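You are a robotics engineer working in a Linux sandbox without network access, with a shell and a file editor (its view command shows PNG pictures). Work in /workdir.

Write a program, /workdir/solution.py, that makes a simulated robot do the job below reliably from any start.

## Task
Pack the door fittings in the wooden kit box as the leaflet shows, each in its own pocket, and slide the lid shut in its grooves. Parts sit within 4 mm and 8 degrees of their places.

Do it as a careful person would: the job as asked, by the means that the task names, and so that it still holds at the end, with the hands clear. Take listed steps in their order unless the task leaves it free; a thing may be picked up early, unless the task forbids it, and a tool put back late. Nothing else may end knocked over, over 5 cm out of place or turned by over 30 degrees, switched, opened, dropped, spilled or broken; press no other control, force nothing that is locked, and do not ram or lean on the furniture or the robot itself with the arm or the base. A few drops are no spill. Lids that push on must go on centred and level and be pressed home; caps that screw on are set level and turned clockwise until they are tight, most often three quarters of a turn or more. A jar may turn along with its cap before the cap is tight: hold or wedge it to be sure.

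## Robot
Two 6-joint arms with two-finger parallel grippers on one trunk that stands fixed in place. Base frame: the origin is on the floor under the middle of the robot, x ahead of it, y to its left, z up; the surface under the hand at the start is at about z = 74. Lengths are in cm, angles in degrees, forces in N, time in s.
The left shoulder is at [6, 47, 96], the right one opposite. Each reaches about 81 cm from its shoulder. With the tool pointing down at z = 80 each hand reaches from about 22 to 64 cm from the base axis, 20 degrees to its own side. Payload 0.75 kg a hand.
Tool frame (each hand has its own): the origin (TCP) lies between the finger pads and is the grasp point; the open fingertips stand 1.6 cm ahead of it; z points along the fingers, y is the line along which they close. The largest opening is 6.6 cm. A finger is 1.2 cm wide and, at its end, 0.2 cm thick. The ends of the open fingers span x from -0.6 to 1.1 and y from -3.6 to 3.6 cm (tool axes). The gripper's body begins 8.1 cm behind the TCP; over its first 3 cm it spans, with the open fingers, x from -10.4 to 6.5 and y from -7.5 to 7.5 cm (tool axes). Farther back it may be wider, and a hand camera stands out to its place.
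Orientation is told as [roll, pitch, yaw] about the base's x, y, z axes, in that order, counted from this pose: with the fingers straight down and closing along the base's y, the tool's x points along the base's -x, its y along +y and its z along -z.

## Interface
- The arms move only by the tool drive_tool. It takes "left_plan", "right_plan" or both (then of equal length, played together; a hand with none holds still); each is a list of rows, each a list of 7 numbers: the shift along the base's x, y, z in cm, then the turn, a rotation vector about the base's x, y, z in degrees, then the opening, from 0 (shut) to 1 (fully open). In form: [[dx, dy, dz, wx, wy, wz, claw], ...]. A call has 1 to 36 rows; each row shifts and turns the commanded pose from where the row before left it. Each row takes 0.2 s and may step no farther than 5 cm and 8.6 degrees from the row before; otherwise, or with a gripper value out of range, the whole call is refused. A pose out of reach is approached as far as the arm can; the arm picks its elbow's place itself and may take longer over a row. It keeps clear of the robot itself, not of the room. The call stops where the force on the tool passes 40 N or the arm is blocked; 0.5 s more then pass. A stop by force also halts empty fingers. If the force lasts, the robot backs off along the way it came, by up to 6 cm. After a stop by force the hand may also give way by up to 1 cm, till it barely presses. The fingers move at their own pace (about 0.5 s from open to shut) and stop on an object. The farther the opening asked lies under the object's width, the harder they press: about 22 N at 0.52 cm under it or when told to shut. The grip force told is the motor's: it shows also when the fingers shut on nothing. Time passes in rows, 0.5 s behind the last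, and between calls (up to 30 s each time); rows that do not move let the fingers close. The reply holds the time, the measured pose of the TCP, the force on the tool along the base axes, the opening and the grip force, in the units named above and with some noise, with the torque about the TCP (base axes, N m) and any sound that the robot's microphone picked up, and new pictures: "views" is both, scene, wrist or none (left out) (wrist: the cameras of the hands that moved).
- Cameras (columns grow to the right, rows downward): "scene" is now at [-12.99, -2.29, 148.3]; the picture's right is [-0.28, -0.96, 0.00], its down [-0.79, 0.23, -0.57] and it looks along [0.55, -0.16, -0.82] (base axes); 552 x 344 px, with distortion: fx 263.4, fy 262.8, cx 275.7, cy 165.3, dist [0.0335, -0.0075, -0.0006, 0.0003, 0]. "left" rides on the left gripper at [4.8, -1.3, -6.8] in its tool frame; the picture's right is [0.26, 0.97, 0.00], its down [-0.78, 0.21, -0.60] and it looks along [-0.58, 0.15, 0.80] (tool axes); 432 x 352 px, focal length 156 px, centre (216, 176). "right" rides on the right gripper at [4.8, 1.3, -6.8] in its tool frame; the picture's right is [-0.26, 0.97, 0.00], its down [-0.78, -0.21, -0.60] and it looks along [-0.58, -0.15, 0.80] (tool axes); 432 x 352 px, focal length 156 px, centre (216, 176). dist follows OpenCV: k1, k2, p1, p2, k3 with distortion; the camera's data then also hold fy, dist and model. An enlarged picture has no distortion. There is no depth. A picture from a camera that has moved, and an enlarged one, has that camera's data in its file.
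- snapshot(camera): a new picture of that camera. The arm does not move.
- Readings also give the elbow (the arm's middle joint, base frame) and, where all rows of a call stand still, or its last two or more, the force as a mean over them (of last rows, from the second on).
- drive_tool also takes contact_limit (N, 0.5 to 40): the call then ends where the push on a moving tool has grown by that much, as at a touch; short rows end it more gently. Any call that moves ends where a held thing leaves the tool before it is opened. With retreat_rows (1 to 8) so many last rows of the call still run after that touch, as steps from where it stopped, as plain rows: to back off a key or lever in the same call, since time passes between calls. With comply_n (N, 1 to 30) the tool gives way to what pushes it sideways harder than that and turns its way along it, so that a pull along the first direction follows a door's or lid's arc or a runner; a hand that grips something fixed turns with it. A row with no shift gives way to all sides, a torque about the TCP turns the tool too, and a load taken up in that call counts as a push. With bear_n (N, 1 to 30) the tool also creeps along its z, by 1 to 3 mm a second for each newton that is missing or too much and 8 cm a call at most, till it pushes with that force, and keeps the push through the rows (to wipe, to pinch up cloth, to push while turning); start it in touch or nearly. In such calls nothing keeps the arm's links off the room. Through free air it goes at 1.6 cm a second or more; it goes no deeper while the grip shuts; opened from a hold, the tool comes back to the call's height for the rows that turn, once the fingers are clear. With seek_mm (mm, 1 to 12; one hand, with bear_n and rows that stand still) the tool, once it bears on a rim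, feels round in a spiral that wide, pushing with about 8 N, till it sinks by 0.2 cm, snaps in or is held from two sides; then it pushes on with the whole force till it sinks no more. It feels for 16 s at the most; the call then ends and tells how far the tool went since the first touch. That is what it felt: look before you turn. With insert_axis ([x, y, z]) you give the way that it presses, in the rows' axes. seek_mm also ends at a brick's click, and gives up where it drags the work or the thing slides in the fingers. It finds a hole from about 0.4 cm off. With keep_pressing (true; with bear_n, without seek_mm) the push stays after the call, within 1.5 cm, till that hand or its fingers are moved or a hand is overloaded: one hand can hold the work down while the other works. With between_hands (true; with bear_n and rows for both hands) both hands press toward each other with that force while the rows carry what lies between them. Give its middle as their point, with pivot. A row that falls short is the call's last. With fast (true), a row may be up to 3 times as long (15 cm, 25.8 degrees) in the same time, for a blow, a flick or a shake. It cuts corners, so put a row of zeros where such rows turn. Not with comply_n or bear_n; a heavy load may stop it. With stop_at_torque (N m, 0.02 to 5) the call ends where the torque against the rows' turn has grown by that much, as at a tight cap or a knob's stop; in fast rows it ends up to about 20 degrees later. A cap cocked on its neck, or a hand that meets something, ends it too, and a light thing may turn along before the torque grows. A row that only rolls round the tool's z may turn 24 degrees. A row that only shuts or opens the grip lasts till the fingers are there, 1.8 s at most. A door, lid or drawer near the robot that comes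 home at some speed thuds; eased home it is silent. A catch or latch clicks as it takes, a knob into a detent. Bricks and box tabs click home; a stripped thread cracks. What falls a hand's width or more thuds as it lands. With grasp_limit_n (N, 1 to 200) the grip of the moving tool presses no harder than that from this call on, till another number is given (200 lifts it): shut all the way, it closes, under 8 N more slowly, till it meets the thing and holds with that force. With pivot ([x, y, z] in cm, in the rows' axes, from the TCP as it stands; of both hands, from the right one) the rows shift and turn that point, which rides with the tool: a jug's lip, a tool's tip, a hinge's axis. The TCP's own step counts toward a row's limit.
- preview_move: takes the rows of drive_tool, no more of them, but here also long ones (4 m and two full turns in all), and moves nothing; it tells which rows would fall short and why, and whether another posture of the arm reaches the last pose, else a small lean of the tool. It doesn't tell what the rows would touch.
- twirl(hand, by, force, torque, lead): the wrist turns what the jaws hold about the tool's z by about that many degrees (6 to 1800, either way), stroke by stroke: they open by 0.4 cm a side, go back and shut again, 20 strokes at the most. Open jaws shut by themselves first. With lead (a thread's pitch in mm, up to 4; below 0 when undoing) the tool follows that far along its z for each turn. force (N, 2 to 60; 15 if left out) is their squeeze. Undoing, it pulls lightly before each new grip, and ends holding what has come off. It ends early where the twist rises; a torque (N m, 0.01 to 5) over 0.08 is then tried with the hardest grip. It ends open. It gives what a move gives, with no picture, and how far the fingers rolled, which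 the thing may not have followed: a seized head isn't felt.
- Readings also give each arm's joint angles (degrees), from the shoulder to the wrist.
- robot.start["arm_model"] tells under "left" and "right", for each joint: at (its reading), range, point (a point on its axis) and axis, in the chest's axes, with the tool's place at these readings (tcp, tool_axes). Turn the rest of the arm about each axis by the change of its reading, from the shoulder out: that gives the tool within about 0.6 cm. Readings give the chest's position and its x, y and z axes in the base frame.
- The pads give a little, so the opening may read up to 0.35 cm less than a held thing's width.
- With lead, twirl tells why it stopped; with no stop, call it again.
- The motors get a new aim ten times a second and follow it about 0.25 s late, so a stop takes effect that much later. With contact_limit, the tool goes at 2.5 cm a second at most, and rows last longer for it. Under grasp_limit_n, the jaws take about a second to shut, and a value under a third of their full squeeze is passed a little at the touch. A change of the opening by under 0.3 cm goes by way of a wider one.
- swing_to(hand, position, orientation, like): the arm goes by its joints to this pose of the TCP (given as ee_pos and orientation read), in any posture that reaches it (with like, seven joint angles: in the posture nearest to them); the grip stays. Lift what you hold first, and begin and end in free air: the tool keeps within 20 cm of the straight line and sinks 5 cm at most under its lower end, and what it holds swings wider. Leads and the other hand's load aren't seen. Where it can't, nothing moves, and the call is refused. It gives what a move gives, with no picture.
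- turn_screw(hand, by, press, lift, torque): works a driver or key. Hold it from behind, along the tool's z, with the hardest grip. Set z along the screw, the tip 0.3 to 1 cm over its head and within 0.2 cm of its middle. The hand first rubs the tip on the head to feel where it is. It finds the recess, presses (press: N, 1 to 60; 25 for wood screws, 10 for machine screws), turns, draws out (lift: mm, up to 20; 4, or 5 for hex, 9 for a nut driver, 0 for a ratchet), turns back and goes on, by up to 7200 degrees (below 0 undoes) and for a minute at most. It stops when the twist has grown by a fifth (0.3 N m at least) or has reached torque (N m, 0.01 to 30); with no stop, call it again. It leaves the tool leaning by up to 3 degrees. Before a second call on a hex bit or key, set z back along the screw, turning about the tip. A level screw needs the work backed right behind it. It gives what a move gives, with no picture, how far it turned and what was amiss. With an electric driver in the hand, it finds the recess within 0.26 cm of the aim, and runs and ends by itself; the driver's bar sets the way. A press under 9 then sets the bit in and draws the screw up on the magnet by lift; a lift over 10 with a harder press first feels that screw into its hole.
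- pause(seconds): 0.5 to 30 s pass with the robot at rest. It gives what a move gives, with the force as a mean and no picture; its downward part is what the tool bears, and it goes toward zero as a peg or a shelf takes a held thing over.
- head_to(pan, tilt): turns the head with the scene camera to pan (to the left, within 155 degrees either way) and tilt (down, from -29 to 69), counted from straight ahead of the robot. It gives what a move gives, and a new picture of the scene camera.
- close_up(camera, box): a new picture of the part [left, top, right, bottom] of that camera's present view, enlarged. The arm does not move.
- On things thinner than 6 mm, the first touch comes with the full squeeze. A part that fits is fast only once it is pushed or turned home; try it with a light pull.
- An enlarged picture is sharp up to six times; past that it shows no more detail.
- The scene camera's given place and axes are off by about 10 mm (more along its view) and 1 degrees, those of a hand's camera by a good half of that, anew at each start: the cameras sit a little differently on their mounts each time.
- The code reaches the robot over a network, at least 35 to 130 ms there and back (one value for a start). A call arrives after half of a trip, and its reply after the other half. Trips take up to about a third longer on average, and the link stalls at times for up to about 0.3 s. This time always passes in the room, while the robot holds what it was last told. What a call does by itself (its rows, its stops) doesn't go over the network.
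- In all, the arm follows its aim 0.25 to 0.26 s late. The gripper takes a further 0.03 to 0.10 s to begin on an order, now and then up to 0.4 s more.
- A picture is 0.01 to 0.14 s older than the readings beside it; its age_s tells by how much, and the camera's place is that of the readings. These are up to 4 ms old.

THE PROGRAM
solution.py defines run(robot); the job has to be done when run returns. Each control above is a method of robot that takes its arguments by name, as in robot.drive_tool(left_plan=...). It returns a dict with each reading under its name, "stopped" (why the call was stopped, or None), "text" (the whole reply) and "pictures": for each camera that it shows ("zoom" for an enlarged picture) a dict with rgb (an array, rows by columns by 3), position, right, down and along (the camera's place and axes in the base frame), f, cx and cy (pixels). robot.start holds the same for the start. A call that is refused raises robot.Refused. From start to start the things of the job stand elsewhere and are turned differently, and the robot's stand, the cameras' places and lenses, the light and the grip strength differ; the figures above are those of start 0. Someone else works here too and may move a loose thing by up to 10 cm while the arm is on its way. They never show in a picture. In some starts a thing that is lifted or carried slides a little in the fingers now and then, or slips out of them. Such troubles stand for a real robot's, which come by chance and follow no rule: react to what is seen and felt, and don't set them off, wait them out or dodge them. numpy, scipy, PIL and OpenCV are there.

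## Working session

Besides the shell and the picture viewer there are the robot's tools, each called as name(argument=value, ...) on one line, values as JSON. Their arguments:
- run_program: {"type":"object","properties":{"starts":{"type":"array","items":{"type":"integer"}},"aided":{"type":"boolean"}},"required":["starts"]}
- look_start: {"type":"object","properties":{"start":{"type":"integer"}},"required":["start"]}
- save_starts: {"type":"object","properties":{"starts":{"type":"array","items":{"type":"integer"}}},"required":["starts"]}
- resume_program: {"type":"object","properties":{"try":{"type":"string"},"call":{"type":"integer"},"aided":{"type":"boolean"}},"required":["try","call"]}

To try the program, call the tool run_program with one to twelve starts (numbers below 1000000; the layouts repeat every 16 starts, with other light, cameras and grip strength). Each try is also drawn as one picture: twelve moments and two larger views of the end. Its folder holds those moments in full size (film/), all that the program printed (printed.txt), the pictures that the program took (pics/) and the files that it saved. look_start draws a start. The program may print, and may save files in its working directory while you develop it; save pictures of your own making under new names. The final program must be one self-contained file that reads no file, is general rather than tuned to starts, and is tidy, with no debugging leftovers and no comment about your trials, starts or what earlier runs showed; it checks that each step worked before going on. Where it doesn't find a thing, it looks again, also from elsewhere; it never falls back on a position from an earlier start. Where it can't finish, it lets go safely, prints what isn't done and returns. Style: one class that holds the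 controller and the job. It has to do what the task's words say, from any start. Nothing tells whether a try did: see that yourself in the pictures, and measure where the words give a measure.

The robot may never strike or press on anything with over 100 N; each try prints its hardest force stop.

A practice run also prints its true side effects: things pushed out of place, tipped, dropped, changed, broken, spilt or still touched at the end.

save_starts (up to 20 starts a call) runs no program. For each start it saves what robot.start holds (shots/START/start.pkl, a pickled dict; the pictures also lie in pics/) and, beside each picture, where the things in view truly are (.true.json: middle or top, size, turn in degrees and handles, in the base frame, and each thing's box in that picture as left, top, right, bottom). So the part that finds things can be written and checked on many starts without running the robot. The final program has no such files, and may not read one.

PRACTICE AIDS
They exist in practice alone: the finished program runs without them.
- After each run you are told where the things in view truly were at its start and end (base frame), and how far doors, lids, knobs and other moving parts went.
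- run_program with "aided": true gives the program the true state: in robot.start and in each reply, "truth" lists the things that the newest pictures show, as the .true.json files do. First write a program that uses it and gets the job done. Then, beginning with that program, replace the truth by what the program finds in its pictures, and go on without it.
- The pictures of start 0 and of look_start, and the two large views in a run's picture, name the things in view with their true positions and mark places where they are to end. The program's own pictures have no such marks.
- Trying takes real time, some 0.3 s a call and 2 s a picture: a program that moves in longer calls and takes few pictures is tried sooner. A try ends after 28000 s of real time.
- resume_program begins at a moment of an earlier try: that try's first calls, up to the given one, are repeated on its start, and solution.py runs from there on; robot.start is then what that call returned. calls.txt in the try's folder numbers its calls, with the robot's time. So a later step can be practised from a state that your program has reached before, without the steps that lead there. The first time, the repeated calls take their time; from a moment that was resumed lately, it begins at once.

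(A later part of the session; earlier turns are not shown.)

View /tmp/a.png

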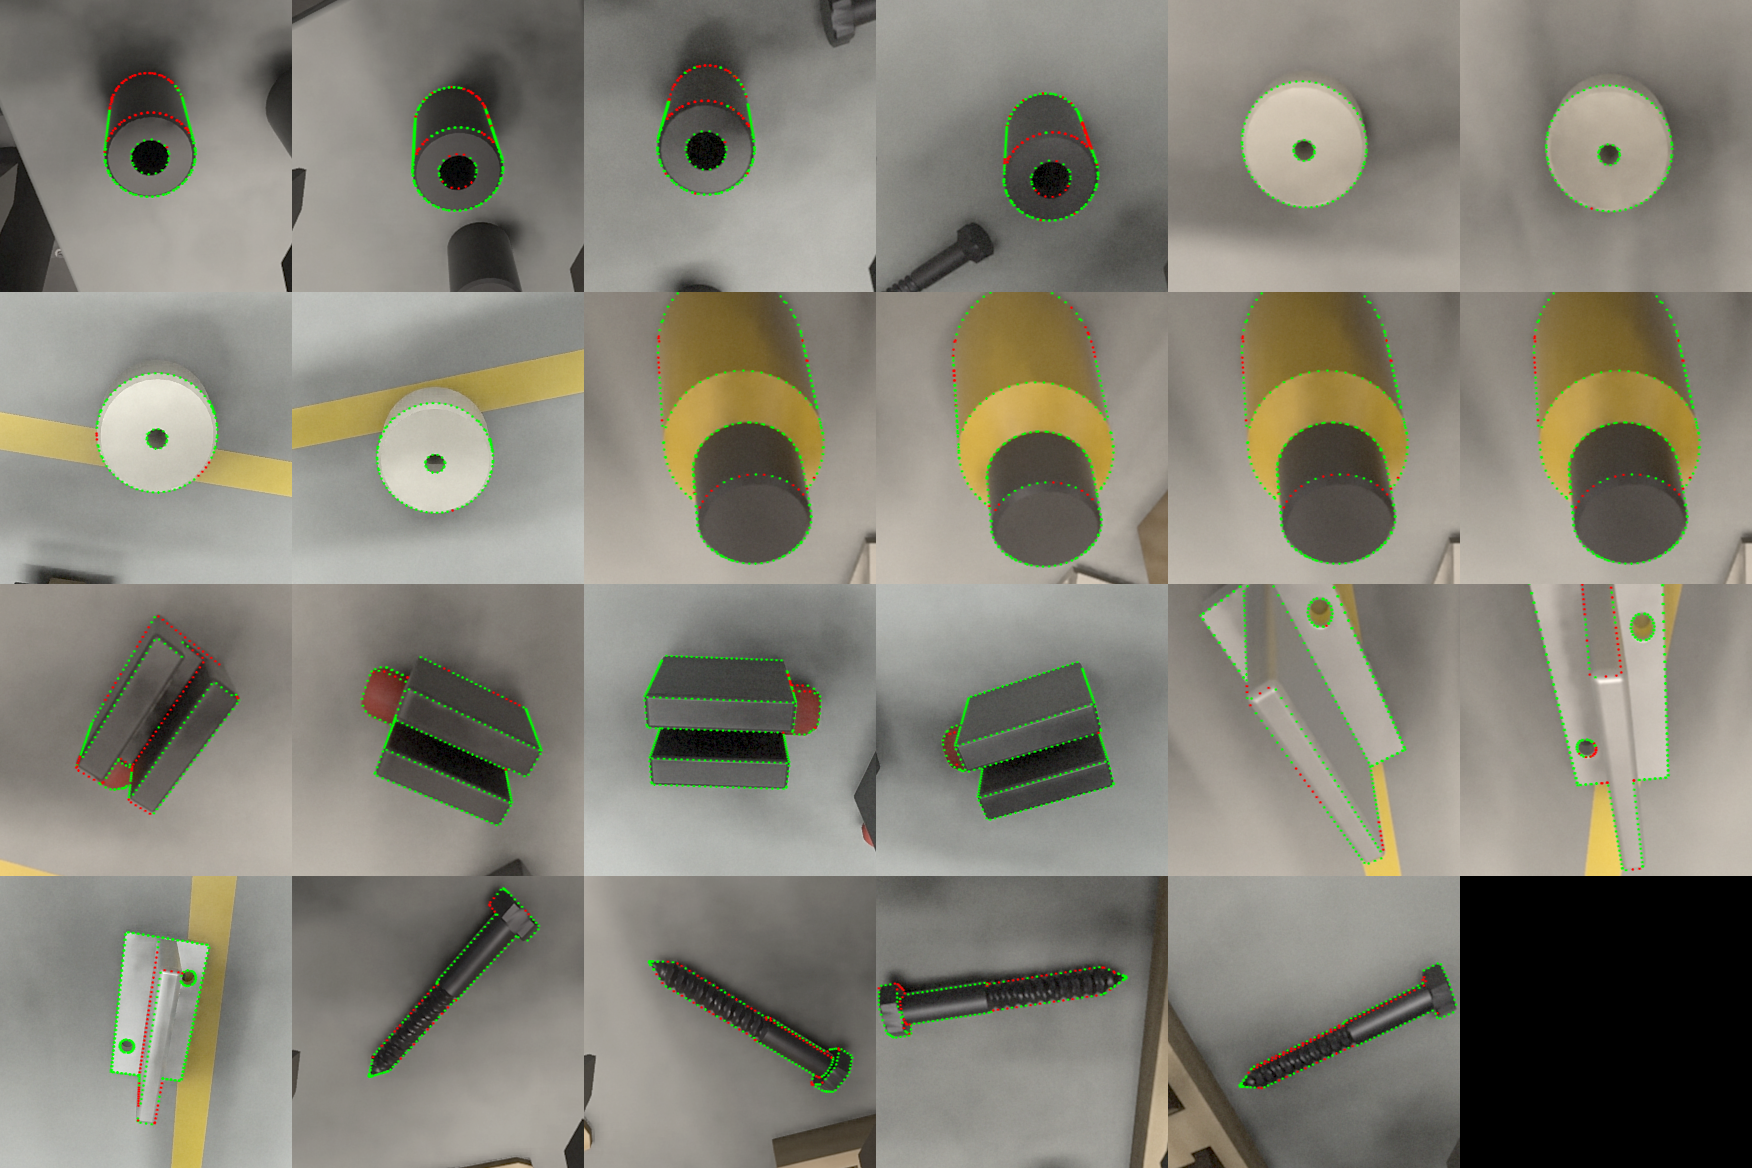

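```bash
cd /workdir && ls -la . src exp tools runs && wc -l src/*.py
```

```text
.:
total 84
drwxr-xr-x 10 agent agent  4096 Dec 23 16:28 .
drwxr-xr-x 22 root  root   4096 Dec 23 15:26 ..
drwxr-xr-x  2 agent agent  4096 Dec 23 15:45 __pycache__
drwxr-xr-x  2 agent agent  4096 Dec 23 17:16 exp
-rw-r--r--  1 agent agent  3170 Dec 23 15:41 lib0.py
drwxr-xr-x  2 agent agent  4096 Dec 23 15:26 pics
drwxr-xr-x 19 agent agent  4096 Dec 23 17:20 runs
drwxr-xr-x 18 agent agent  4096 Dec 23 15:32 shots
-rw-r--r--  1 agent agent 36185 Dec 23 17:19 solution.py
drwxr-xr-x  2 agent agent  4096 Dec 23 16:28 src
drwxr-xr-x  3 agent agent  4096 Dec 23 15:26 start0
drwxr-xr-x  2 agent agent  4096 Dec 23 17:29 tools

exp:
total 24
drwxr-xr-x  2 agent agent 4096 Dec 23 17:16 .
drwxr-xr-x 10 agent agent 4096 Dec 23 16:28 ..
-rw-r--r--  1 agent agent 4056 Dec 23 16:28 e1.py
-rw-r--r--  1 agent agent  875 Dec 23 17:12 e2.py
-rw-r--r--  1 agent agent  888 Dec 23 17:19 e3.py
-rw-r--r--  1 agent agent  488 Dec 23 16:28 rec.py

runs:
total 76
drwxr-xr-x 19 agent agent 4096 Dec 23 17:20 .
drwxr-xr-x 10 agent agent 4096 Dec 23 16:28 ..
drwxr-xr-x  4 agent agent 4096 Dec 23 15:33 002_start0
drwxr-xr-x  4 agent agent 4096 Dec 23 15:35 003_start0
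drwxr-xr-x  4 agent agent 4096 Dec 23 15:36 003_start1
drwxr-xr-x  4 agent agent 4096 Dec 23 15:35 003_start2
drwxr-xr-x  4 agent agent 4096 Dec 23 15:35 003_start3
drwxr-xr-x  4 agent agent 4096 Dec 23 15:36 003_start4
drwxr-xr-x  4 agent agent 4096 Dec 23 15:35 003_start5
drwxr-xr-x  4 agent agent 4096 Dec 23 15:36 003_start6
drwxr-xr-x  4 agent agent 4096 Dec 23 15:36 003_start7
drwxr-xr-x  4 agent agent 4096 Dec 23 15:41 004_start0
drwxr-xr-x  4 agent agent 4096 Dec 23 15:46 005_start0
drwxr-xr-x  4 agent agent 4096 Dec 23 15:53 006_start0
drwxr-xr-x  4 agent agent 4096 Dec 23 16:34 007_start0
drwxr-xr-x  4 agent agent 4096 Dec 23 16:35 007_start3
drwxr-xr-x  4 agent agent 4096 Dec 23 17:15 008_start3
drwxr-xr-x  4 agent agent 4096 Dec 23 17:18 009_start3
drwxr-xr-x  4 agent agent 4096 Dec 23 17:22 010_start3

src:
total 56
drwxr-xr-x  2 agent agent  4096 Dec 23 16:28 .
drwxr-xr-x 10 agent agent  4096 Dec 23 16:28 ..
-rw-r--r--  1 agent agent  3048 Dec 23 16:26 a_geometry.py
-rw-r--r--  1 agent agent  5481 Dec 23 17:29 b_shapes.py
-rw-r--r--  1 agent agent  1787 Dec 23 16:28 c_things.py
-rw-r--r--  1 agent agent 10986 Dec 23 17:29 d_vision.py
-rw-r--r--  1 agent agent  8341 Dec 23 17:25 e_arm.py
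-rw-r--r--  1 agent agent  5298 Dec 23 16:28 h_control.py

tools:
total 57348
drwxr-xr-x  2 agent agent     4096 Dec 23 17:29 .
drwxr-xr-x 10 agent agent     4096 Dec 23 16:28 ..
-rw-r--r--  1 agent agent     1611 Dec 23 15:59 ba.py
-rw-r--r--  1 agent agent     1980 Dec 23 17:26 ba2.py
-rw-r--r--  1 agent agent 29321530 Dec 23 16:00 boxba.pkl
-rw-r--r--  1 agent agent      688 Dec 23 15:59 boxba.py
-rw-r--r--  1 agent agent 29321538 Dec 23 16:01 boxba2.pkl
-rw-r--r--  1 agent agent      663 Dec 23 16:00 boxba2.py
-rw-r--r--  1 agent agent     2934 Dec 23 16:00 boxfit.py
-rw-r--r--  1 agent agent      309 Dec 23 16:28 build.py
-rw-r--r--  1 agent agent     1401 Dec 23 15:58 dev.py
-rw-r--r--  1 agent agent     1539 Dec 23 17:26 fing.py
-rw-r--r--  1 agent agent     1853 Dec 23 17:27 fing2.py
-rw-r--r--  1 agent agent     1630 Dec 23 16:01 kinfit.py
-rw-r--r--  1 agent agent      647 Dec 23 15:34 mont.py
-rw-r--r--  1 agent agent     2928 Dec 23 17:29 parts.py
-rw-r--r--  1 agent agent     1955 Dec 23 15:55 pnp0.py
-rw-r--r--  1 agent agent     1879 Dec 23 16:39 servo.py
-rw-r--r--  1 agent agent     1491 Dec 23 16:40 servo2.py
-rw-r--r--  1 agent agent     2037 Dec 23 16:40 servo3.py
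-rw-r--r--  1 agent agent     1321 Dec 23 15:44 topview.py
  113 src/a_geometry.py
  106 src/b_shapes.py
   33 src/c_things.py
  201 src/d_vision.py
  163 src/e_arm.py
  112 src/h_control.py
  728 total
```

```bash
cd /workdir && cat src/a_geometry.py src/b_shapes.py src/c_things.py
```

```text
"""Packs the door fittings into the kit box as the leaflet shows and slides the lid shut.

Lengths are in cm and angles in degrees. Poses are 4 x 4 matrices.
"""
import cv2
import numpy as np
from scipy import ndimage
from scipy.optimize import least_squares
from scipy.spatial import ConvexHull
from scipy.spatial.transform import Rotation

TABLE_Z = 74.0
UP = np.array([0.0, 0.0, 1.0])


# ---------------------------------------------------------------- geometry

def rot(vector):
    return Rotation.from_rotvec(np.radians(vector)).as_matrix()


def rotvec(matrix):
    return np.degrees(Rotation.from_matrix(matrix[:3, :3]).as_rotvec())


def frame(place=(0, 0, 0), axes=None):
    pose = np.eye(4)
    pose[:3, 3] = place
    if axes is not None:
        pose[:3, :3] = axes
    return pose


def flat(x, y, z, yaw):
    return frame((x, y, z), rot((0, 0, yaw)))


def inv(pose):
    return frame(-pose[:3, :3].T @ pose[:3, 3], pose[:3, :3].T)


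def carry(pose, points):
    return np.asarray(points, float) @ pose[:3, :3].T + pose[:3, 3]


def shifted(pose, shift):
    return frame(pose[:3, 3] + shift, pose[:3, :3])


def nudged(pose, step):
    """The pose shifted by step[:3] and turned about its own origin by step[3:]."""
    return frame(pose[:3, 3] + step[:3], rot(step[3:]) @ pose[:3, :3])


def gap(goal, pose):
    """The step that nudges pose onto goal."""
    return np.r_[goal[:3, 3] - pose[:3, 3], rotvec(goal[:3, :3] @ pose[:3, :3].T)]


def heading(vector):
    return np.degrees(np.arctan2(vector[1], vector[0]))


def yaw_of(pose):
    return heading(pose[:3, 0])


def angle_between(a, b):
    return np.degrees(np.arccos(np.clip(np.dot(a, b) / norm(a) / norm(b), -1, 1)))


def wrap(angle, period=360.0):
    return (angle + period / 2) % period - period / 2


def norm(vectors):
    return np.linalg.norm(vectors, axis=-1)


def unit(vectors):
    return vectors / np.maximum(norm(vectors), 1e-9)[..., None]


def circle(x, y, radius, corners=32, phase=0.0):
    turn = np.radians(phase) + np.arange(corners) * 2 * np.pi / corners
    return np.c_[x + radius * np.cos(turn), y + radius * np.sin(turn)]


def rectangle(x0, x1, y0, y1):
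    return np.array([[x0, y0], [x1, y0], [x1, y1], [x0, y1]], float)


def prism(outline, z0, z1):
    return np.vstack([np.c_[outline, np.full(len(outline), z)] for z in (z0, z1)])


def block(x0, x1, y0, y1, z0, z1):
    return prism(rectangle(x0, x1, y0, y1), z0, z1)


def turned(profile, corners=24, phase=0.0):
    """Corners of a round piece about z, from pairs of (z, radius)."""
    return np.vstack([np.c_[circle(0, 0, r, corners, phase), np.full(corners, z)] for z, r in profile])


def dotted(segments, spacing):
    """Points spread along line segments, and the direction at each."""
    points, ways = [], []
    for a, b in segments:
        count = max(1, int(round(norm(b - a) / spacing)))
        points.append(a + np.outer((np.arange(count) + 0.5) / count, b - a))
        ways.append(np.tile(unit(b - a), (count, 1)))
    return np.vstack(points), np.vstack(ways)


# ---------------------------------------------------------------- shapes of the things

# Brightness and warmth (red less blue) of upper faces, the table being (1, 0).
LOOKS = {'table': (1.0, 0.0), 'wood': (1.25, 0.72), 'foam': (0.88, -0.08), 'black': (0.3, 0.0),
         'white': (1.75, 0.15), 'yellow': (0.95, 1.3), 'red': (0.5, 0.65), 'metal': (1.5, 0.0),
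         'walnut': (0.6, 0.35), 'finger': (0.15, 0.02), 'hole': (0.04, 0.0), 'unknown': (np.nan, np.nan)}
SIDE_SHADE = 0.45


class Solid:
    """A convex piece of one material."""

    def __init__(self, corners, look):
        hull = ConvexHull(corners)
        self.corners = corners[hull.vertices]
        self.planes = np.unique(hull.equations.round(6), axis=0)
        self.look = np.array(LOOKS[look])
        self.middle = (corners.min(0) + corners.max(0)) / 2
        self.radius = norm(corners - self.middle).max()
        self.segments = []
        for face, near in enumerate(hull.neighbors):
            for k, other in enumerate(near):
                if other > face and hull.equations[face, :3] @ hull.equations[other, :3] < 0.9995:
                    self.segments.append(corners[np.delete(hull.simplices[face], k)])

    def cast(self, origin, rays, up):
        """Distance to the solid along each ray, and its look there."""
        depth, look = np.full(len(rays), np.inf), np.zeros((len(rays), 2))
        to_middle = self.middle - origin
        near = np.flatnonzero(to_middle @ to_middle - (rays @ to_middle) ** 2 < self.radius ** 2)
        if len(near):
            slope = rays[near] @ self.planes[:, :3].T
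            slope[np.abs(slope) < 1e-9] = 1e-9
            reach = -(self.planes[:, :3] @ origin + self.planes[:, 3]) / slope
            entry = np.where(slope < 0, reach, -np.inf)
            first, last = entry.max(1), np.where(slope > 0, reach, np.inf).min(1)
            depth[near] = np.where((first < last) & (last > 0), np.maximum(first, 0), np.inf)
            facing = np.clip(self.planes[entry.argmax(1), :3] @ up, 0, 1)
            look[near] = np.outer(SIDE_SHADE + (1 - SIDE_SHADE) * facing, self.look)
        return depth, look


class Foam:
    """The insert of the box: a slab with pockets, each an outline and the height of its floor."""
    CELL = 0.015

    def __init__(self, half_x, half_y, top, bottom, pockets):
        self.half, self.top, self.bottom = np.array([half_x, half_y]), top, bottom
        self.floors = np.full((int(2 * half_y / self.CELL), int(2 * half_x / self.CELL)), top, np.float32)
        self.segments = []
        for outline, floor in sorted(pockets, key=lambda pocket: -pocket[1]):
            cells = np.round(((outline + self.half) / self.CELL - 0.5) * 16).astype(np.int32)
            cv2.fillPoly(self.floors, [cells], floor, shift=4)
        for outline, z in [(o, z) for o, floor in pockets for z in (top, floor)] + [
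                (rectangle(-half_x, half_x, -half_y, half_y), top)]:
            ring = np.c_[outline, np.full(len(outline), z)]
            self.segments += list(zip(ring, np.roll(ring, -1, 0)))

    def floor_at(self, points):
        cells = ((points[..., :2] + self.half) / self.CELL).astype(int)
        rows, columns = self.floors.shape
        return self.floors[np.clip(cells[..., 1], 0, rows - 1), np.clip(cells[..., 0], 0, columns - 1)]

    def cast(self, origin, rays, up):
        fall = np.maximum(-rays[:, 2], 1e-6)
        entry = (origin[2] - self.top) / fall
        over = (np.abs(origin[:2] + rays[:, :2] * entry[:, None]) < self.half).all(1)
        depth, look = np.where(over, entry, np.inf), np.tile(LOOKS['foam'], (len(rays), 1))
        sunk = np.flatnonzero(over)
        sunk = sunk[self.floor_at(origin + rays[sunk] * entry[sunk, None]) < self.top - 0.01]
        if len(sunk):
            heights = np.linspace(self.top, self.bottom - 0.01, 41)
            reach = (origin[2] - heights) / fall[sunk, None]
            floors = self.floor_at(origin + rays[sunk, None] * reach[..., None])
            step, each = np.maximum((heights < floors).argmax(1), 1), np.arange(len(sunk))
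            wall = floors[each, step] > floors[each, step - 1] + 0.01
            depth[sunk] = reach[each, step]
            look[sunk] *= np.where(wall, 0.35, 0.9)[:, None]
            look[sunk[~wall & (floors[each, step] < self.bottom + 0.01)]] = 0.85 * np.array(LOOKS['wood'])
        return depth, look


class Shape:
    """A rigid thing made of pieces, with points along its edges to be matched in pictures.

    The edges of bare pieces are not matched. A shiny thing may look lighter or darker than its ground.
    """

    def __init__(self, pieces, spacing, bare=(), shiny=False):
        self.pieces, self.shiny = list(pieces) + list(bare), shiny
        self.points, self.ways = dotted([s for piece in pieces for s in piece.segments], spacing)
        self.corners = np.vstack([piece.corners for piece in pieces if isinstance(piece, Solid)])


def cast(scene, origin, rays):
    """What rays from one point meet first in a scene, a list of (shape, pose)."""
    depth, look = np.full(len(rays), np.inf), np.tile(LOOKS['table'], (len(rays), 1))
    for shape, pose in scene:
        own_origin, own_rays = carry(inv(pose), origin), rays @ pose[:3, :3]
        for piece in shape.pieces:
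            reach, seen = piece.cast(own_origin, own_rays, pose[2, :3])
            nearer = reach < depth
            depth[nearer], look[nearer] = reach[nearer], seen[nearer]
    return depth, look


def box_shape():
    """The box about the middle of its base: x along it, y towards its back wall."""
    pockets = [(circle(x, y, 1.36), 0.8) for x, y in SPACER_SPOTS]
    pockets += [(circle(x, y, 1.76), 1.35) for x, y in DISC_SPOTS]
    pockets += [(circle(10.0, 5.3, 1.61), 0.8), (rectangle(10.04, 12.56, -7.48, -2.96), 0.8),
                (rectangle(-13.6, -1.6, -4.6, -1.82), 0.95)]
    stop = np.array([[-1.86, -1.26], [1.86, -1.26], [1.86, -0.78], [2.88, -0.78],
                     [2.88, 0.78], [1.86, 0.78], [1.86, 1.26], [-1.86, 1.26]])
    pockets += [(stop + [2.2, 0.2], 0.8), (stop * [-1, 1] + [10.4, 0.2], 0.8)]
    for x in SCREW_SPOTS:
        pockets += [(rectangle(x - 0.515, x + 0.515, -1.82, 0.38), 1.62),
                    (rectangle(x - 0.515, x + 0.515, -6.75, -4.6), 1.62),
                    (rectangle(x - 0.88, x + 0.88, -7.54, -6.75), 1.21)]
    walls = [block(-14, 14, 8.5, 9.4, 0, BOX_TOP), block(-14, 14, -9.4, -8.5, 0, LEDGE)]
    for side in (1, -1):
        walls += [block(14 * side, 15 * side, -9.4, 9.4, 0, LEDGE),
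                  block(14.55 * side, 15 * side, -9.4, 9.4, LEDGE, BOX_TOP),
                  block(14 * side, 14.55 * side, -6.6, 9.4, LEDGE, BOX_TOP)]
    return Shape([Solid(wall, 'wood') for wall in walls] + [Foam(14, 8.5, FOAM_TOP, 0.8, pockets)], 0.3)


BOX_TOP, LEDGE, FOAM_TOP = 6.9, 5.6, 2.09
SPACER_SPOTS = [(-11.2 + 4.6 * i, 5.5) for i in range(4)]
DISC_SPOTS = [(1.2, -5.3), (6.3, -5.3)]
SCREW_SPOTS = [-11.8 + 2.8 * i for i in range(4)]


def lid_shape():
    corner = np.array([[14.45, 8.5], [14.05, 8.9]])
    board = np.vstack([corner, corner[::-1] * [-1, 1], -corner, -corner[::-1] * [-1, 1]])
    return Shape([Solid(prism(board, 0, 0.6), 'wood'), Solid(block(-4, 4, -0.8, 0.8, 0.6, 2.4), 'walnut')], 0.3)
```

```bash
cd /workdir && cat src/d_vision.py src/e_arm.py
```

```text
# ---------------------------------------------------------------- pictures

def told_pose(picture):
    left, _, right = np.linalg.svd(np.array([picture[k] for k in ('right', 'down', 'along')], float).T)
    return frame(picture['position'], left @ right)


class View:
    """A picture and its camera, whose pose has the picture's right, down and along as axes."""

    def __init__(self, picture, pose=None):
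        self.pose = told_pose(picture) if pose is None else pose
        self.focal = np.array([picture['f'], picture.get('fy', picture['f'])], float)
        self.centre = np.array([picture['cx'], picture['cy']], float)
        self.dist = picture.get('dist')
        self.rgb = np.asarray(picture['rgb'], np.float32)
        self.size = np.array(self.rgb.shape[1::-1])
        red, _, blue = self.rgb.transpose(2, 0, 1)
        light = self.rgb.mean(2)
        grey = (light > np.percentile(light, 40)) & (np.abs(red - blue) < 0.3 * light)
        balance = np.median(red[grey] / blue[grey]) if grey.sum() > 500 else 1.08
        self.channels = np.dstack([light, red - balance * blue]).astype(np.float32)

    def project(self, points):
        local = carry(inv(self.pose), points)
        xy = local[..., :2] / np.maximum(local[..., 2:], 0.05)
        if self.dist is not None:
            square = np.minimum((xy ** 2).sum(-1, keepdims=True), 4)
            xy = xy * (1 + self.dist[0] * square + self.dist[1] * square ** 2)
        return xy * self.focal + self.centre

    def rays(self, pixels):
        xy = seen = (np.asarray(pixels, float) - self.centre) / self.focal
        for _ in range(0 if self.dist is None else 4):
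            square = (xy ** 2).sum(-1, keepdims=True)
            xy = seen / (1 + self.dist[0] * square + self.dist[1] * square ** 2)
        return unit(np.concatenate([xy, np.ones_like(xy[..., :1])], -1) @ self.pose[:3, :3].T)

    def on_plane(self, pixels, z):
        rays = self.rays(pixels)
        return self.pose[:3, 3] + rays * ((z - self.pose[2, 3]) / np.minimum(rays[..., 2:], -0.01))

    def inside(self, pixels, margin=0.0):
        return ((pixels > margin) & (pixels < self.size - margin)).all(-1)

    def sample(self, pixels, image=None):
        image = self.channels if image is None else image
        places = (np.asarray(pixels) - 0.5).astype(np.float32)
        return cv2.remap(image, places[..., 0], places[..., 1], cv2.INTER_LINEAR, borderMode=cv2.BORDER_REPLICATE)

    def slopes(self, blur):
        """Changes of both channels to the right and downward, against the brightness nearby."""
        soft = cv2.GaussianBlur(self.channels, (0, 0), blur)
        size = 2 * int(1.5 * blur + 1) + 1
        scale = (cv2.dilate(soft[..., 0], np.ones((size, size))) + 6)[..., None] / (2.5 * blur + 1)
        return np.dstack([np.gradient(soft, axis=1) / scale, np.gradient(soft, axis=0) / scale])


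class Outline:
    """The edge points of a shape that should show in a view, and the contrast across each."""

    def __init__(self, view, shape, pose, others, most=900):
        self.view, self.shiny = view, shape.shiny
        origin = view.pose[:3, 3]
        points, ways = carry(pose, shape.points), shape.ways @ pose[:3, :3].T
        pixels = view.project(points)
        along = view.project(points + 0.01 * ways) - pixels
        ahead = (points - origin) @ view.pose[:3, 2]
        keep = np.flatnonzero(view.inside(pixels, 3) & (ahead > 1.5)
                              & (norm(along) * ahead > 0.003 * view.focal[0]))
        pixels, across = pixels[keep], unit(along[keep]) @ np.array([[0, 1], [-1, 0]])
        probe = np.maximum(1.4, 0.06 * view.focal[0] / ahead[keep, None]) * across
        rays = view.rays(np.vstack([pixels + k * probe for k in (-1, 1, 0, -0.35, 0.35)]))
        depth, look = cast([(shape, pose)] + list(others), origin, rays)
        before, after, _, just_before, just_after = look.reshape(5, -1, 2)
        scale = np.maximum(before[:, :1], after[:, :1]) + 0.08
        contrast, sharp = (after - before) / scale, (just_after - just_before) / scale
        shown = depth.reshape(5, -1)[2] > norm(points[keep] - origin) - 0.12
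        with np.errstate(invalid='ignore'):
            good = np.flatnonzero(shown & (norm(contrast) > 0.24) & (norm(sharp - contrast) < 0.5 * norm(contrast)))
        if len(good) > most:
            good = good[np.linspace(0, len(good) - 1, most).astype(int)]
        self.index = keep[good]
        self.points, self.across, self.contrast = shape.points[self.index], across[good], contrast[good]

    def motion(self, pose):
        """The pixels of the points, and how they move with each of the six parts of a nudge."""
        pixels = self.view.project(carry(pose, self.points))
        moved = [self.view.project(carry(nudged(pose, 0.01 * step), self.points)) for step in np.eye(6)]
        return pixels, (np.stack(moved, -1) - pixels[..., None]) / 0.01

    def agreement(self, change):
        """How well changes of the two channels, one row for each point, match the contrast expected."""
        if self.shiny:
            return np.abs(change[..., 0]) / 0.25
        way = unit(self.contrast)[:, None]
        along = (change * way).sum(-1)
        aside = np.abs(change[..., 0] * way[..., 1] - change[..., 1] * way[..., 0])
        return (along - 0.4 * aside) / np.minimum(norm(self.contrast), 0.6)[:, None]

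    def scores(self, pose, steps, slopes):
        """How well each of many nudges of the pose lays the points on edges of the picture."""
        pixels, motion = self.motion(pose)
        seen = self.view.sample(pixels[:, None] + (motion @ steps.T).transpose(0, 2, 1), slopes)
        change = seen[..., :2] * self.across[:, None, :1] + seen[..., 2:] * self.across[:, None, 1:]
        return np.clip(self.agreement(change), -0.2, 0.7).sum(0)

    def search(self, pixels, reach):
        """For each point, the way across to the best edge within reach pixels, and its strength."""
        offsets = np.arange(-2 * np.ceil(reach) - 3, 2 * np.ceil(reach) + 4) / 2
        line = pixels[:, None] + offsets[:, None] * self.across[:, None]
        side = 0.8 * self.across[:, None, ::-1] * [1, -1]
        profile = (self.view.sample(line) + self.view.sample(line + side) + self.view.sample(line - side)) / 3
        change = (profile[:, 4:] - profile[:, :-4]) / (profile[..., 0].max(1) + 6)[:, None, None]
        match = self.agreement(change)
        before, middle, after = match[:, :-2], match[:, 1:-1], match[:, 2:]
        offsets = offsets[3:-3]
        merit = np.sqrt(np.clip(middle, 0, 1)) * np.exp(-0.6 * (offsets / reach) ** 2)
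        merit[(middle < before) | (middle < after)] = 0
        each, best = np.arange(len(pixels)), merit.argmax(1)
        before, middle, after = before[each, best], middle[each, best], after[each, best]
        fine = np.clip(0.25 * (after - before) / np.maximum(2 * middle - before - after, 1e-6), -0.25, 0.25)
        return offsets[best] + fine, np.where(merit[each, best] > 0, np.clip(middle, 0, 1), 0)


class Fit:
    """The pose of a shape that best lays its edges on those in the views.

    spread holds the standard deviations of the guess, as a nudge, or a matrix whose columns are
    independent nudges. Afterwards share is the part of the expected edge points that were found,
    and information the inverse covariance that the pictures alone give.
    """

    def __init__(self, views, shape, guess, spread, others=(), start=None, sweep=True):
        self.views, self.shape, self.others, self.guess = views, shape, others, guess
        self.spread = np.diag(spread) if np.ndim(spread) == 1 else spread
        self.pose = guess if start is None else start
        self.share, self.found, self.information = 0.0, 0, np.zeros((6, 6))
        if sweep:
            self.sweep()
        self.refine()

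    def outlines(self, most):
        outlines = [Outline(view, self.shape, self.pose, self.others, most) for view in self.views]
        return [outline for outline in outlines if len(outline.points) > 3]

    def sweep(self):
        """Draws poses about the guess, in rounds that narrow, and keeps the best."""
        random = np.random.default_rng(0)
        centres, width = np.zeros((1, 6)), 1.2
        outlines = self.outlines(220)
        if not outlines:
            return
        motions = [outline.motion(self.pose)[1] @ self.spread for outline in outlines]
        travel = [np.sqrt((motion ** 2).sum((1, 2)).mean()) for motion in motions]
        stiffness = sum(np.einsum('nij,nik->jk', m, m) / len(m) / t ** 2 for m, t in zip(motions, travel))
        strengths, ways = np.linalg.eigh(stiffness / len(motions))
        for _ in range(7):
            sizes = np.minimum(width / np.sqrt(np.maximum(strengths / strengths[-1], 1e-6)), 1.1)
            draws = centres[np.arange(1200) % len(centres)] + (random.normal(size=(1200, 6)) * sizes) @ ways.T
            draws[:len(centres)] = centres
            blurs = [np.clip(0.25 * width * t, 1.0, 6.0) for t in travel]
            merit = sum(o.scores(self.pose, draws @ self.spread.T, o.view.slopes(blur))
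                        for o, blur in zip(outlines, blurs))
            merit -= 0.002 * sum(len(o.points) for o in outlines) * (draws ** 2).sum(1)
            centres = draws[np.argsort(-merit)[:10]]
            if width * max(travel) < 2.5:
                break
            width *= 0.45
        self.pose = nudged(self.pose, self.spread @ centres[0])

    def refine(self):
        prior = np.linalg.inv(self.spread @ self.spread.T + 1e-10 * np.eye(6))
        for round_, reach in enumerate((6, 4, 4, 3, 3, 2, 2)):
            if round_ % 3 == 0:
                outlines = self.outlines(900)
            if not outlines:
                self.share, self.found = 0.0, 0
                return
            rows, offsets, strengths = [], [], []
            for outline in outlines:
                pixels, motion = outline.motion(self.pose)
                offset, strength = outline.search(pixels, reach)
                rows.append(np.einsum('ni,nij->nj', outline.across, motion))
                offsets.append(offset)
                strengths.append(strength)
            rows, offsets, strengths = np.vstack(rows), np.concatenate(offsets), np.concatenate(strengths)
            trust = np.clip((strengths - 0.12) / 0.3, 0, 1)
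            step = np.zeros(6)
            for _ in range(4):
                miss = offsets - rows @ step
                weights = trust / (1 + (miss / (0.3 * reach)) ** 2) ** 2
                self.information = (rows.T * weights) @ rows
                step = np.linalg.solve(self.information + prior,
                                       (rows.T * weights) @ offsets + prior @ gap(self.guess, self.pose))
            self.pose = nudged(self.pose, step)
        self.found = int(((np.abs(miss) < 1.2) & (strengths > 0.2)).sum())
        self.share = self.found / len(miss)
        self.misses, self.weights, self.last = miss, weights, outlines


# ---------------------------------------------------------------- arms

STILL = np.array([0.025, 0.05, 0.07, 0.1, 0.08, 0.15])


def spins(axis, angles):
    """Turns about one of the three axes, for an array of angles."""
    cos, sin = np.cos(np.radians(angles)), np.sin(np.radians(angles))
    i, j = (axis + 1) % 3, (axis + 2) % 3
    turns = np.zeros(np.shape(angles) + (3, 3))
    turns[..., axis, axis] = 1
    turns[..., i, i], turns[..., i, j], turns[..., j, i], turns[..., j, j] = cos, -sin, sin, cos
    return turns


class Arm:
    """The geometry of an arm, its state, and what has been learned of its errors.

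    Its joints are the bearing, the rise of the upper arm, the bend of the elbow, and the roll,
    bend and roll of the wrist. The true joints are the read ones plus offsets. A joint moves only
    when its aim leads it by sag plus or minus play, which is how the friction shows.
    """
    TOOL = np.array([[0.0, 0, 1], [0, 1, 0], [-1, 0, 0]])
    DOWN = np.diag([-1.0, 1, -1])

    def __init__(self, side, start):
        model = start['arm_model'][side]
        points = np.array(model['point'])
        self.side, self.sign = side, 1 if side == 'left' else -1
        self.shoulder = points[1] + start['chest position']
        self.upper, self.fore = norm(points[3] - points[1]), norm(points[5] - points[3])
        self.hand = norm(model['tcp'] - points[5])
        self.offsets = np.zeros(6)
        self.read(start)
        self.lowest_rise = self.joints[1] - (model['range'][1][1] - model['at'][1])
        self.aim, self.claw = self.joints + self.sag(self.joints), 1.0
        self.told_mount = inv(self.pose) @ told_pose(start['pictures'][side])
        self.mount = self.told_mount

    def read(self, reply):
        axes = Rotation.from_euler('xyz', reply[self.side + '_orientation'], degrees=True).as_matrix()
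        self.joints = self.inverse(frame(reply[self.side + '_ee_pos'], axes @ self.DOWN))
        self.opening = reply[self.side + '_opening']

    @property
    def pose(self):
        return self.forward(self.joints + self.offsets)

    @property
    def camera(self):
        return self.pose @ self.mount

    def forward(self, joints):
        bearing, rise, elbow, roll, bend, spin = np.moveaxis(joints, -1, 0)
        upper, fore = spins(2, bearing) @ spins(1, -rise), spins(2, bearing) @ spins(1, elbow - rise)
        hand = fore @ spins(0, roll) @ spins(1, bend) @ spins(0, spin)
        poses = np.tile(np.eye(4), np.shape(bearing) + (1, 1))
        poses[..., :3, :3] = hand @ self.TOOL
        poses[..., :3, 3] = (self.shoulder + self.upper * upper[..., 0] + self.fore * fore[..., 0]
                             + self.hand * hand[..., 0])
        return poses

    def inverse(self, poses):
        """The joints for tool poses; a pose out of reach gives a straight elbow."""
        wrist = poses[..., :3, 3] - self.hand * poses[..., :3, 2] - self.shoulder
        bearing = np.degrees(np.arctan2(wrist[..., 1], wrist[..., 0]))
        elbow = np.arccos(np.clip((norm(wrist) ** 2 - self.upper ** 2 - self.fore ** 2)
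                                  / (2 * self.upper * self.fore), -1, 1))
        rise = np.degrees(np.arctan2(wrist[..., 2], norm(wrist[..., :2]))
                          + np.arctan2(self.fore * np.sin(elbow), self.upper + self.fore * np.cos(elbow)))
        fore = spins(2, bearing) @ spins(1, np.degrees(elbow) - rise)
        hand = np.swapaxes(fore, -1, -2) @ poses[..., :3, :3] @ self.TOOL.T
        rest = np.degrees([elbow, np.arctan2(hand[..., 1, 0], -hand[..., 2, 0]),
                           np.arccos(np.clip(hand[..., 0, 0], -1, 1)),
                           np.arctan2(hand[..., 0, 1], hand[..., 0, 2])])
        return np.stack([bearing, rise, *rest], -1)

    def strain(self, poses):
        """Zero for poses well within reach, one at the border of what may be asked, more beyond."""
        _, rise, elbow, roll, bend, spin = np.moveaxis(self.inverse(poses), -1, 0)
        return np.max([0 * rise, (45 - elbow) / 23, (elbow - 135) / 15, (self.lowest_rise + 9 - rise) / 6,
                       (np.abs(roll) - 50) / 35, (35 - bend) / 20, (bend - 108) / 12,
                       (np.abs(spin) - 140) / 25], axis=0)

    def raised(self, pose, height):
        """The pose lifted to at least a height, and drawn in as far as the reach asks."""
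        pose = shifted(pose, UP * max(height - pose[2, 3], 0))
        wrist = pose[:3, 3] - self.hand * pose[:3, 2] - self.shoulder
        reach = np.sqrt((0.982 * (self.upper + self.fore)) ** 2 - wrist[2] ** 2)
        return shifted(pose, unit(wrist * [1, 1, 0]) * min(reach - norm(wrist[:2]), 0))

    @staticmethod
    def sag(joints):
        upper, fore = np.cos(np.radians([joints[1], joints[1] - joints[2]]))
        return np.array([0, 1.1 * upper + 0.45 * fore, -0.45 * fore, 0, 0, 0])

    @staticmethod
    def play(joints):
        return np.array([0.11, 0.85 + 0.35 * np.cos(np.radians(joints[1])), 0.42, 0.16, 0.18, 0.15])

    def reckon_aim(self, ways):
        """Infers the aim, which drifts, from where the free joints rest after being pushed the given ways."""
        middle, play = self.joints + self.sag(self.joints), self.play(self.joints)
        self.aim = np.where(ways, middle + ways * play, np.clip(self.aim, middle - play, middle + play))


def tool_axes(yaw, lean=0.0):
    """The tool pointing down, turned by yaw; a lean above zero tips the hand towards its camera."""
    return rot((0, 0, yaw)) @ rot((0, -lean, 0)) @ Arm.DOWN


class Calibration:
    """Finds the joint offsets and camera mounts of both arms from their sights of things on the table."""
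    PRIOR = np.array([1.2, 1.2, 1.2, 2.0, 2.0, 2.0, 0.6, 0.6, 0.6, 0.7, 0.7, 0.7])
    NOISE = np.array([0.03, 0.03, 0.04, 0.12, 0.12, 0.12])

    def __init__(self, arms):
        self.arms = arms
        self.errors = np.zeros((len(arms), 12))
        self.marks, self.sights, self.mount_sights = [], [], []

    def mark(self, pose):
        """Starts a landmark, a thing that stays where it is for a while."""
        self.marks.append([pose[0, 3], pose[1, 3], yaw_of(pose)])
        return len(self.marks) - 1

    def place(self, mark):
        x, y, yaw = self.marks[mark]
        return flat(x, y, TABLE_Z, yaw)

    def add(self, arm, mark, fit):
        doubt = 4 * np.linalg.inv(fit.information + 1e-3 * np.eye(6))
        lever = np.eye(6)
        lever[:3, 3:] = np.radians(np.cross(np.eye(3), arm.pose[:3, 3] - fit.pose[:3, 3])).T
        doubt = lever @ doubt @ lever.T + np.diag(self.NOISE ** 2)
        self.sights.append((self.arms.index(arm), mark, arm.joints, inv(fit.pose) @ arm.camera,
                            np.linalg.inv(np.linalg.cholesky(doubt))))

    def misses(self, values):
        errors, marks = values[:self.errors.size].reshape(self.errors.shape), values[self.errors.size:].reshape(-1, 3)
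        which, mark, joints, cameras, weights = (np.array(column) for column in zip(*self.sights))
        places = np.array([flat(x, y, TABLE_Z, yaw) for x, y, yaw in marks])
        misses = [(errors / self.PRIOR).ravel(), (marks - self.marks).ravel() / 20]
        for index, arm in enumerate(self.arms):
            mount, own = nudged(arm.told_mount, errors[index, 6:]), which == index
            misses += [weight @ gap(seen, mount) for other, seen, weight in self.mount_sights if other is arm]
            if own.any():
                seen = places[mark[own]] @ cameras[own] @ inv(mount)
                reckoned = arm.forward(joints[own] + errors[index, :6])
                turn = Rotation.from_matrix(seen[:, :3, :3] @ reckoned[:, :3, :3].transpose(0, 2, 1))
                steps = np.c_[seen[:, :3, 3] - reckoned[:, :3, 3], np.degrees(turn.as_rotvec())]
                misses.append(np.einsum('nij,nj->ni', weights[own], steps).ravel())
        return np.concatenate(misses)

    def solve(self):
        start = np.r_[self.errors.ravel(), np.ravel(self.marks)]
        rough = least_squares(self.misses, start, loss='soft_l1', f_scale=2.5, max_nfev=15)
        self.errors = rough.x[:self.errors.size].reshape(self.errors.shape)
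        self.marks = rough.x[self.errors.size:].reshape(-1, 3).tolist()
        for arm, errors in zip(self.arms, self.errors):
            arm.offsets, arm.mount = errors[:6], nudged(arm.told_mount, errors[6:])
```

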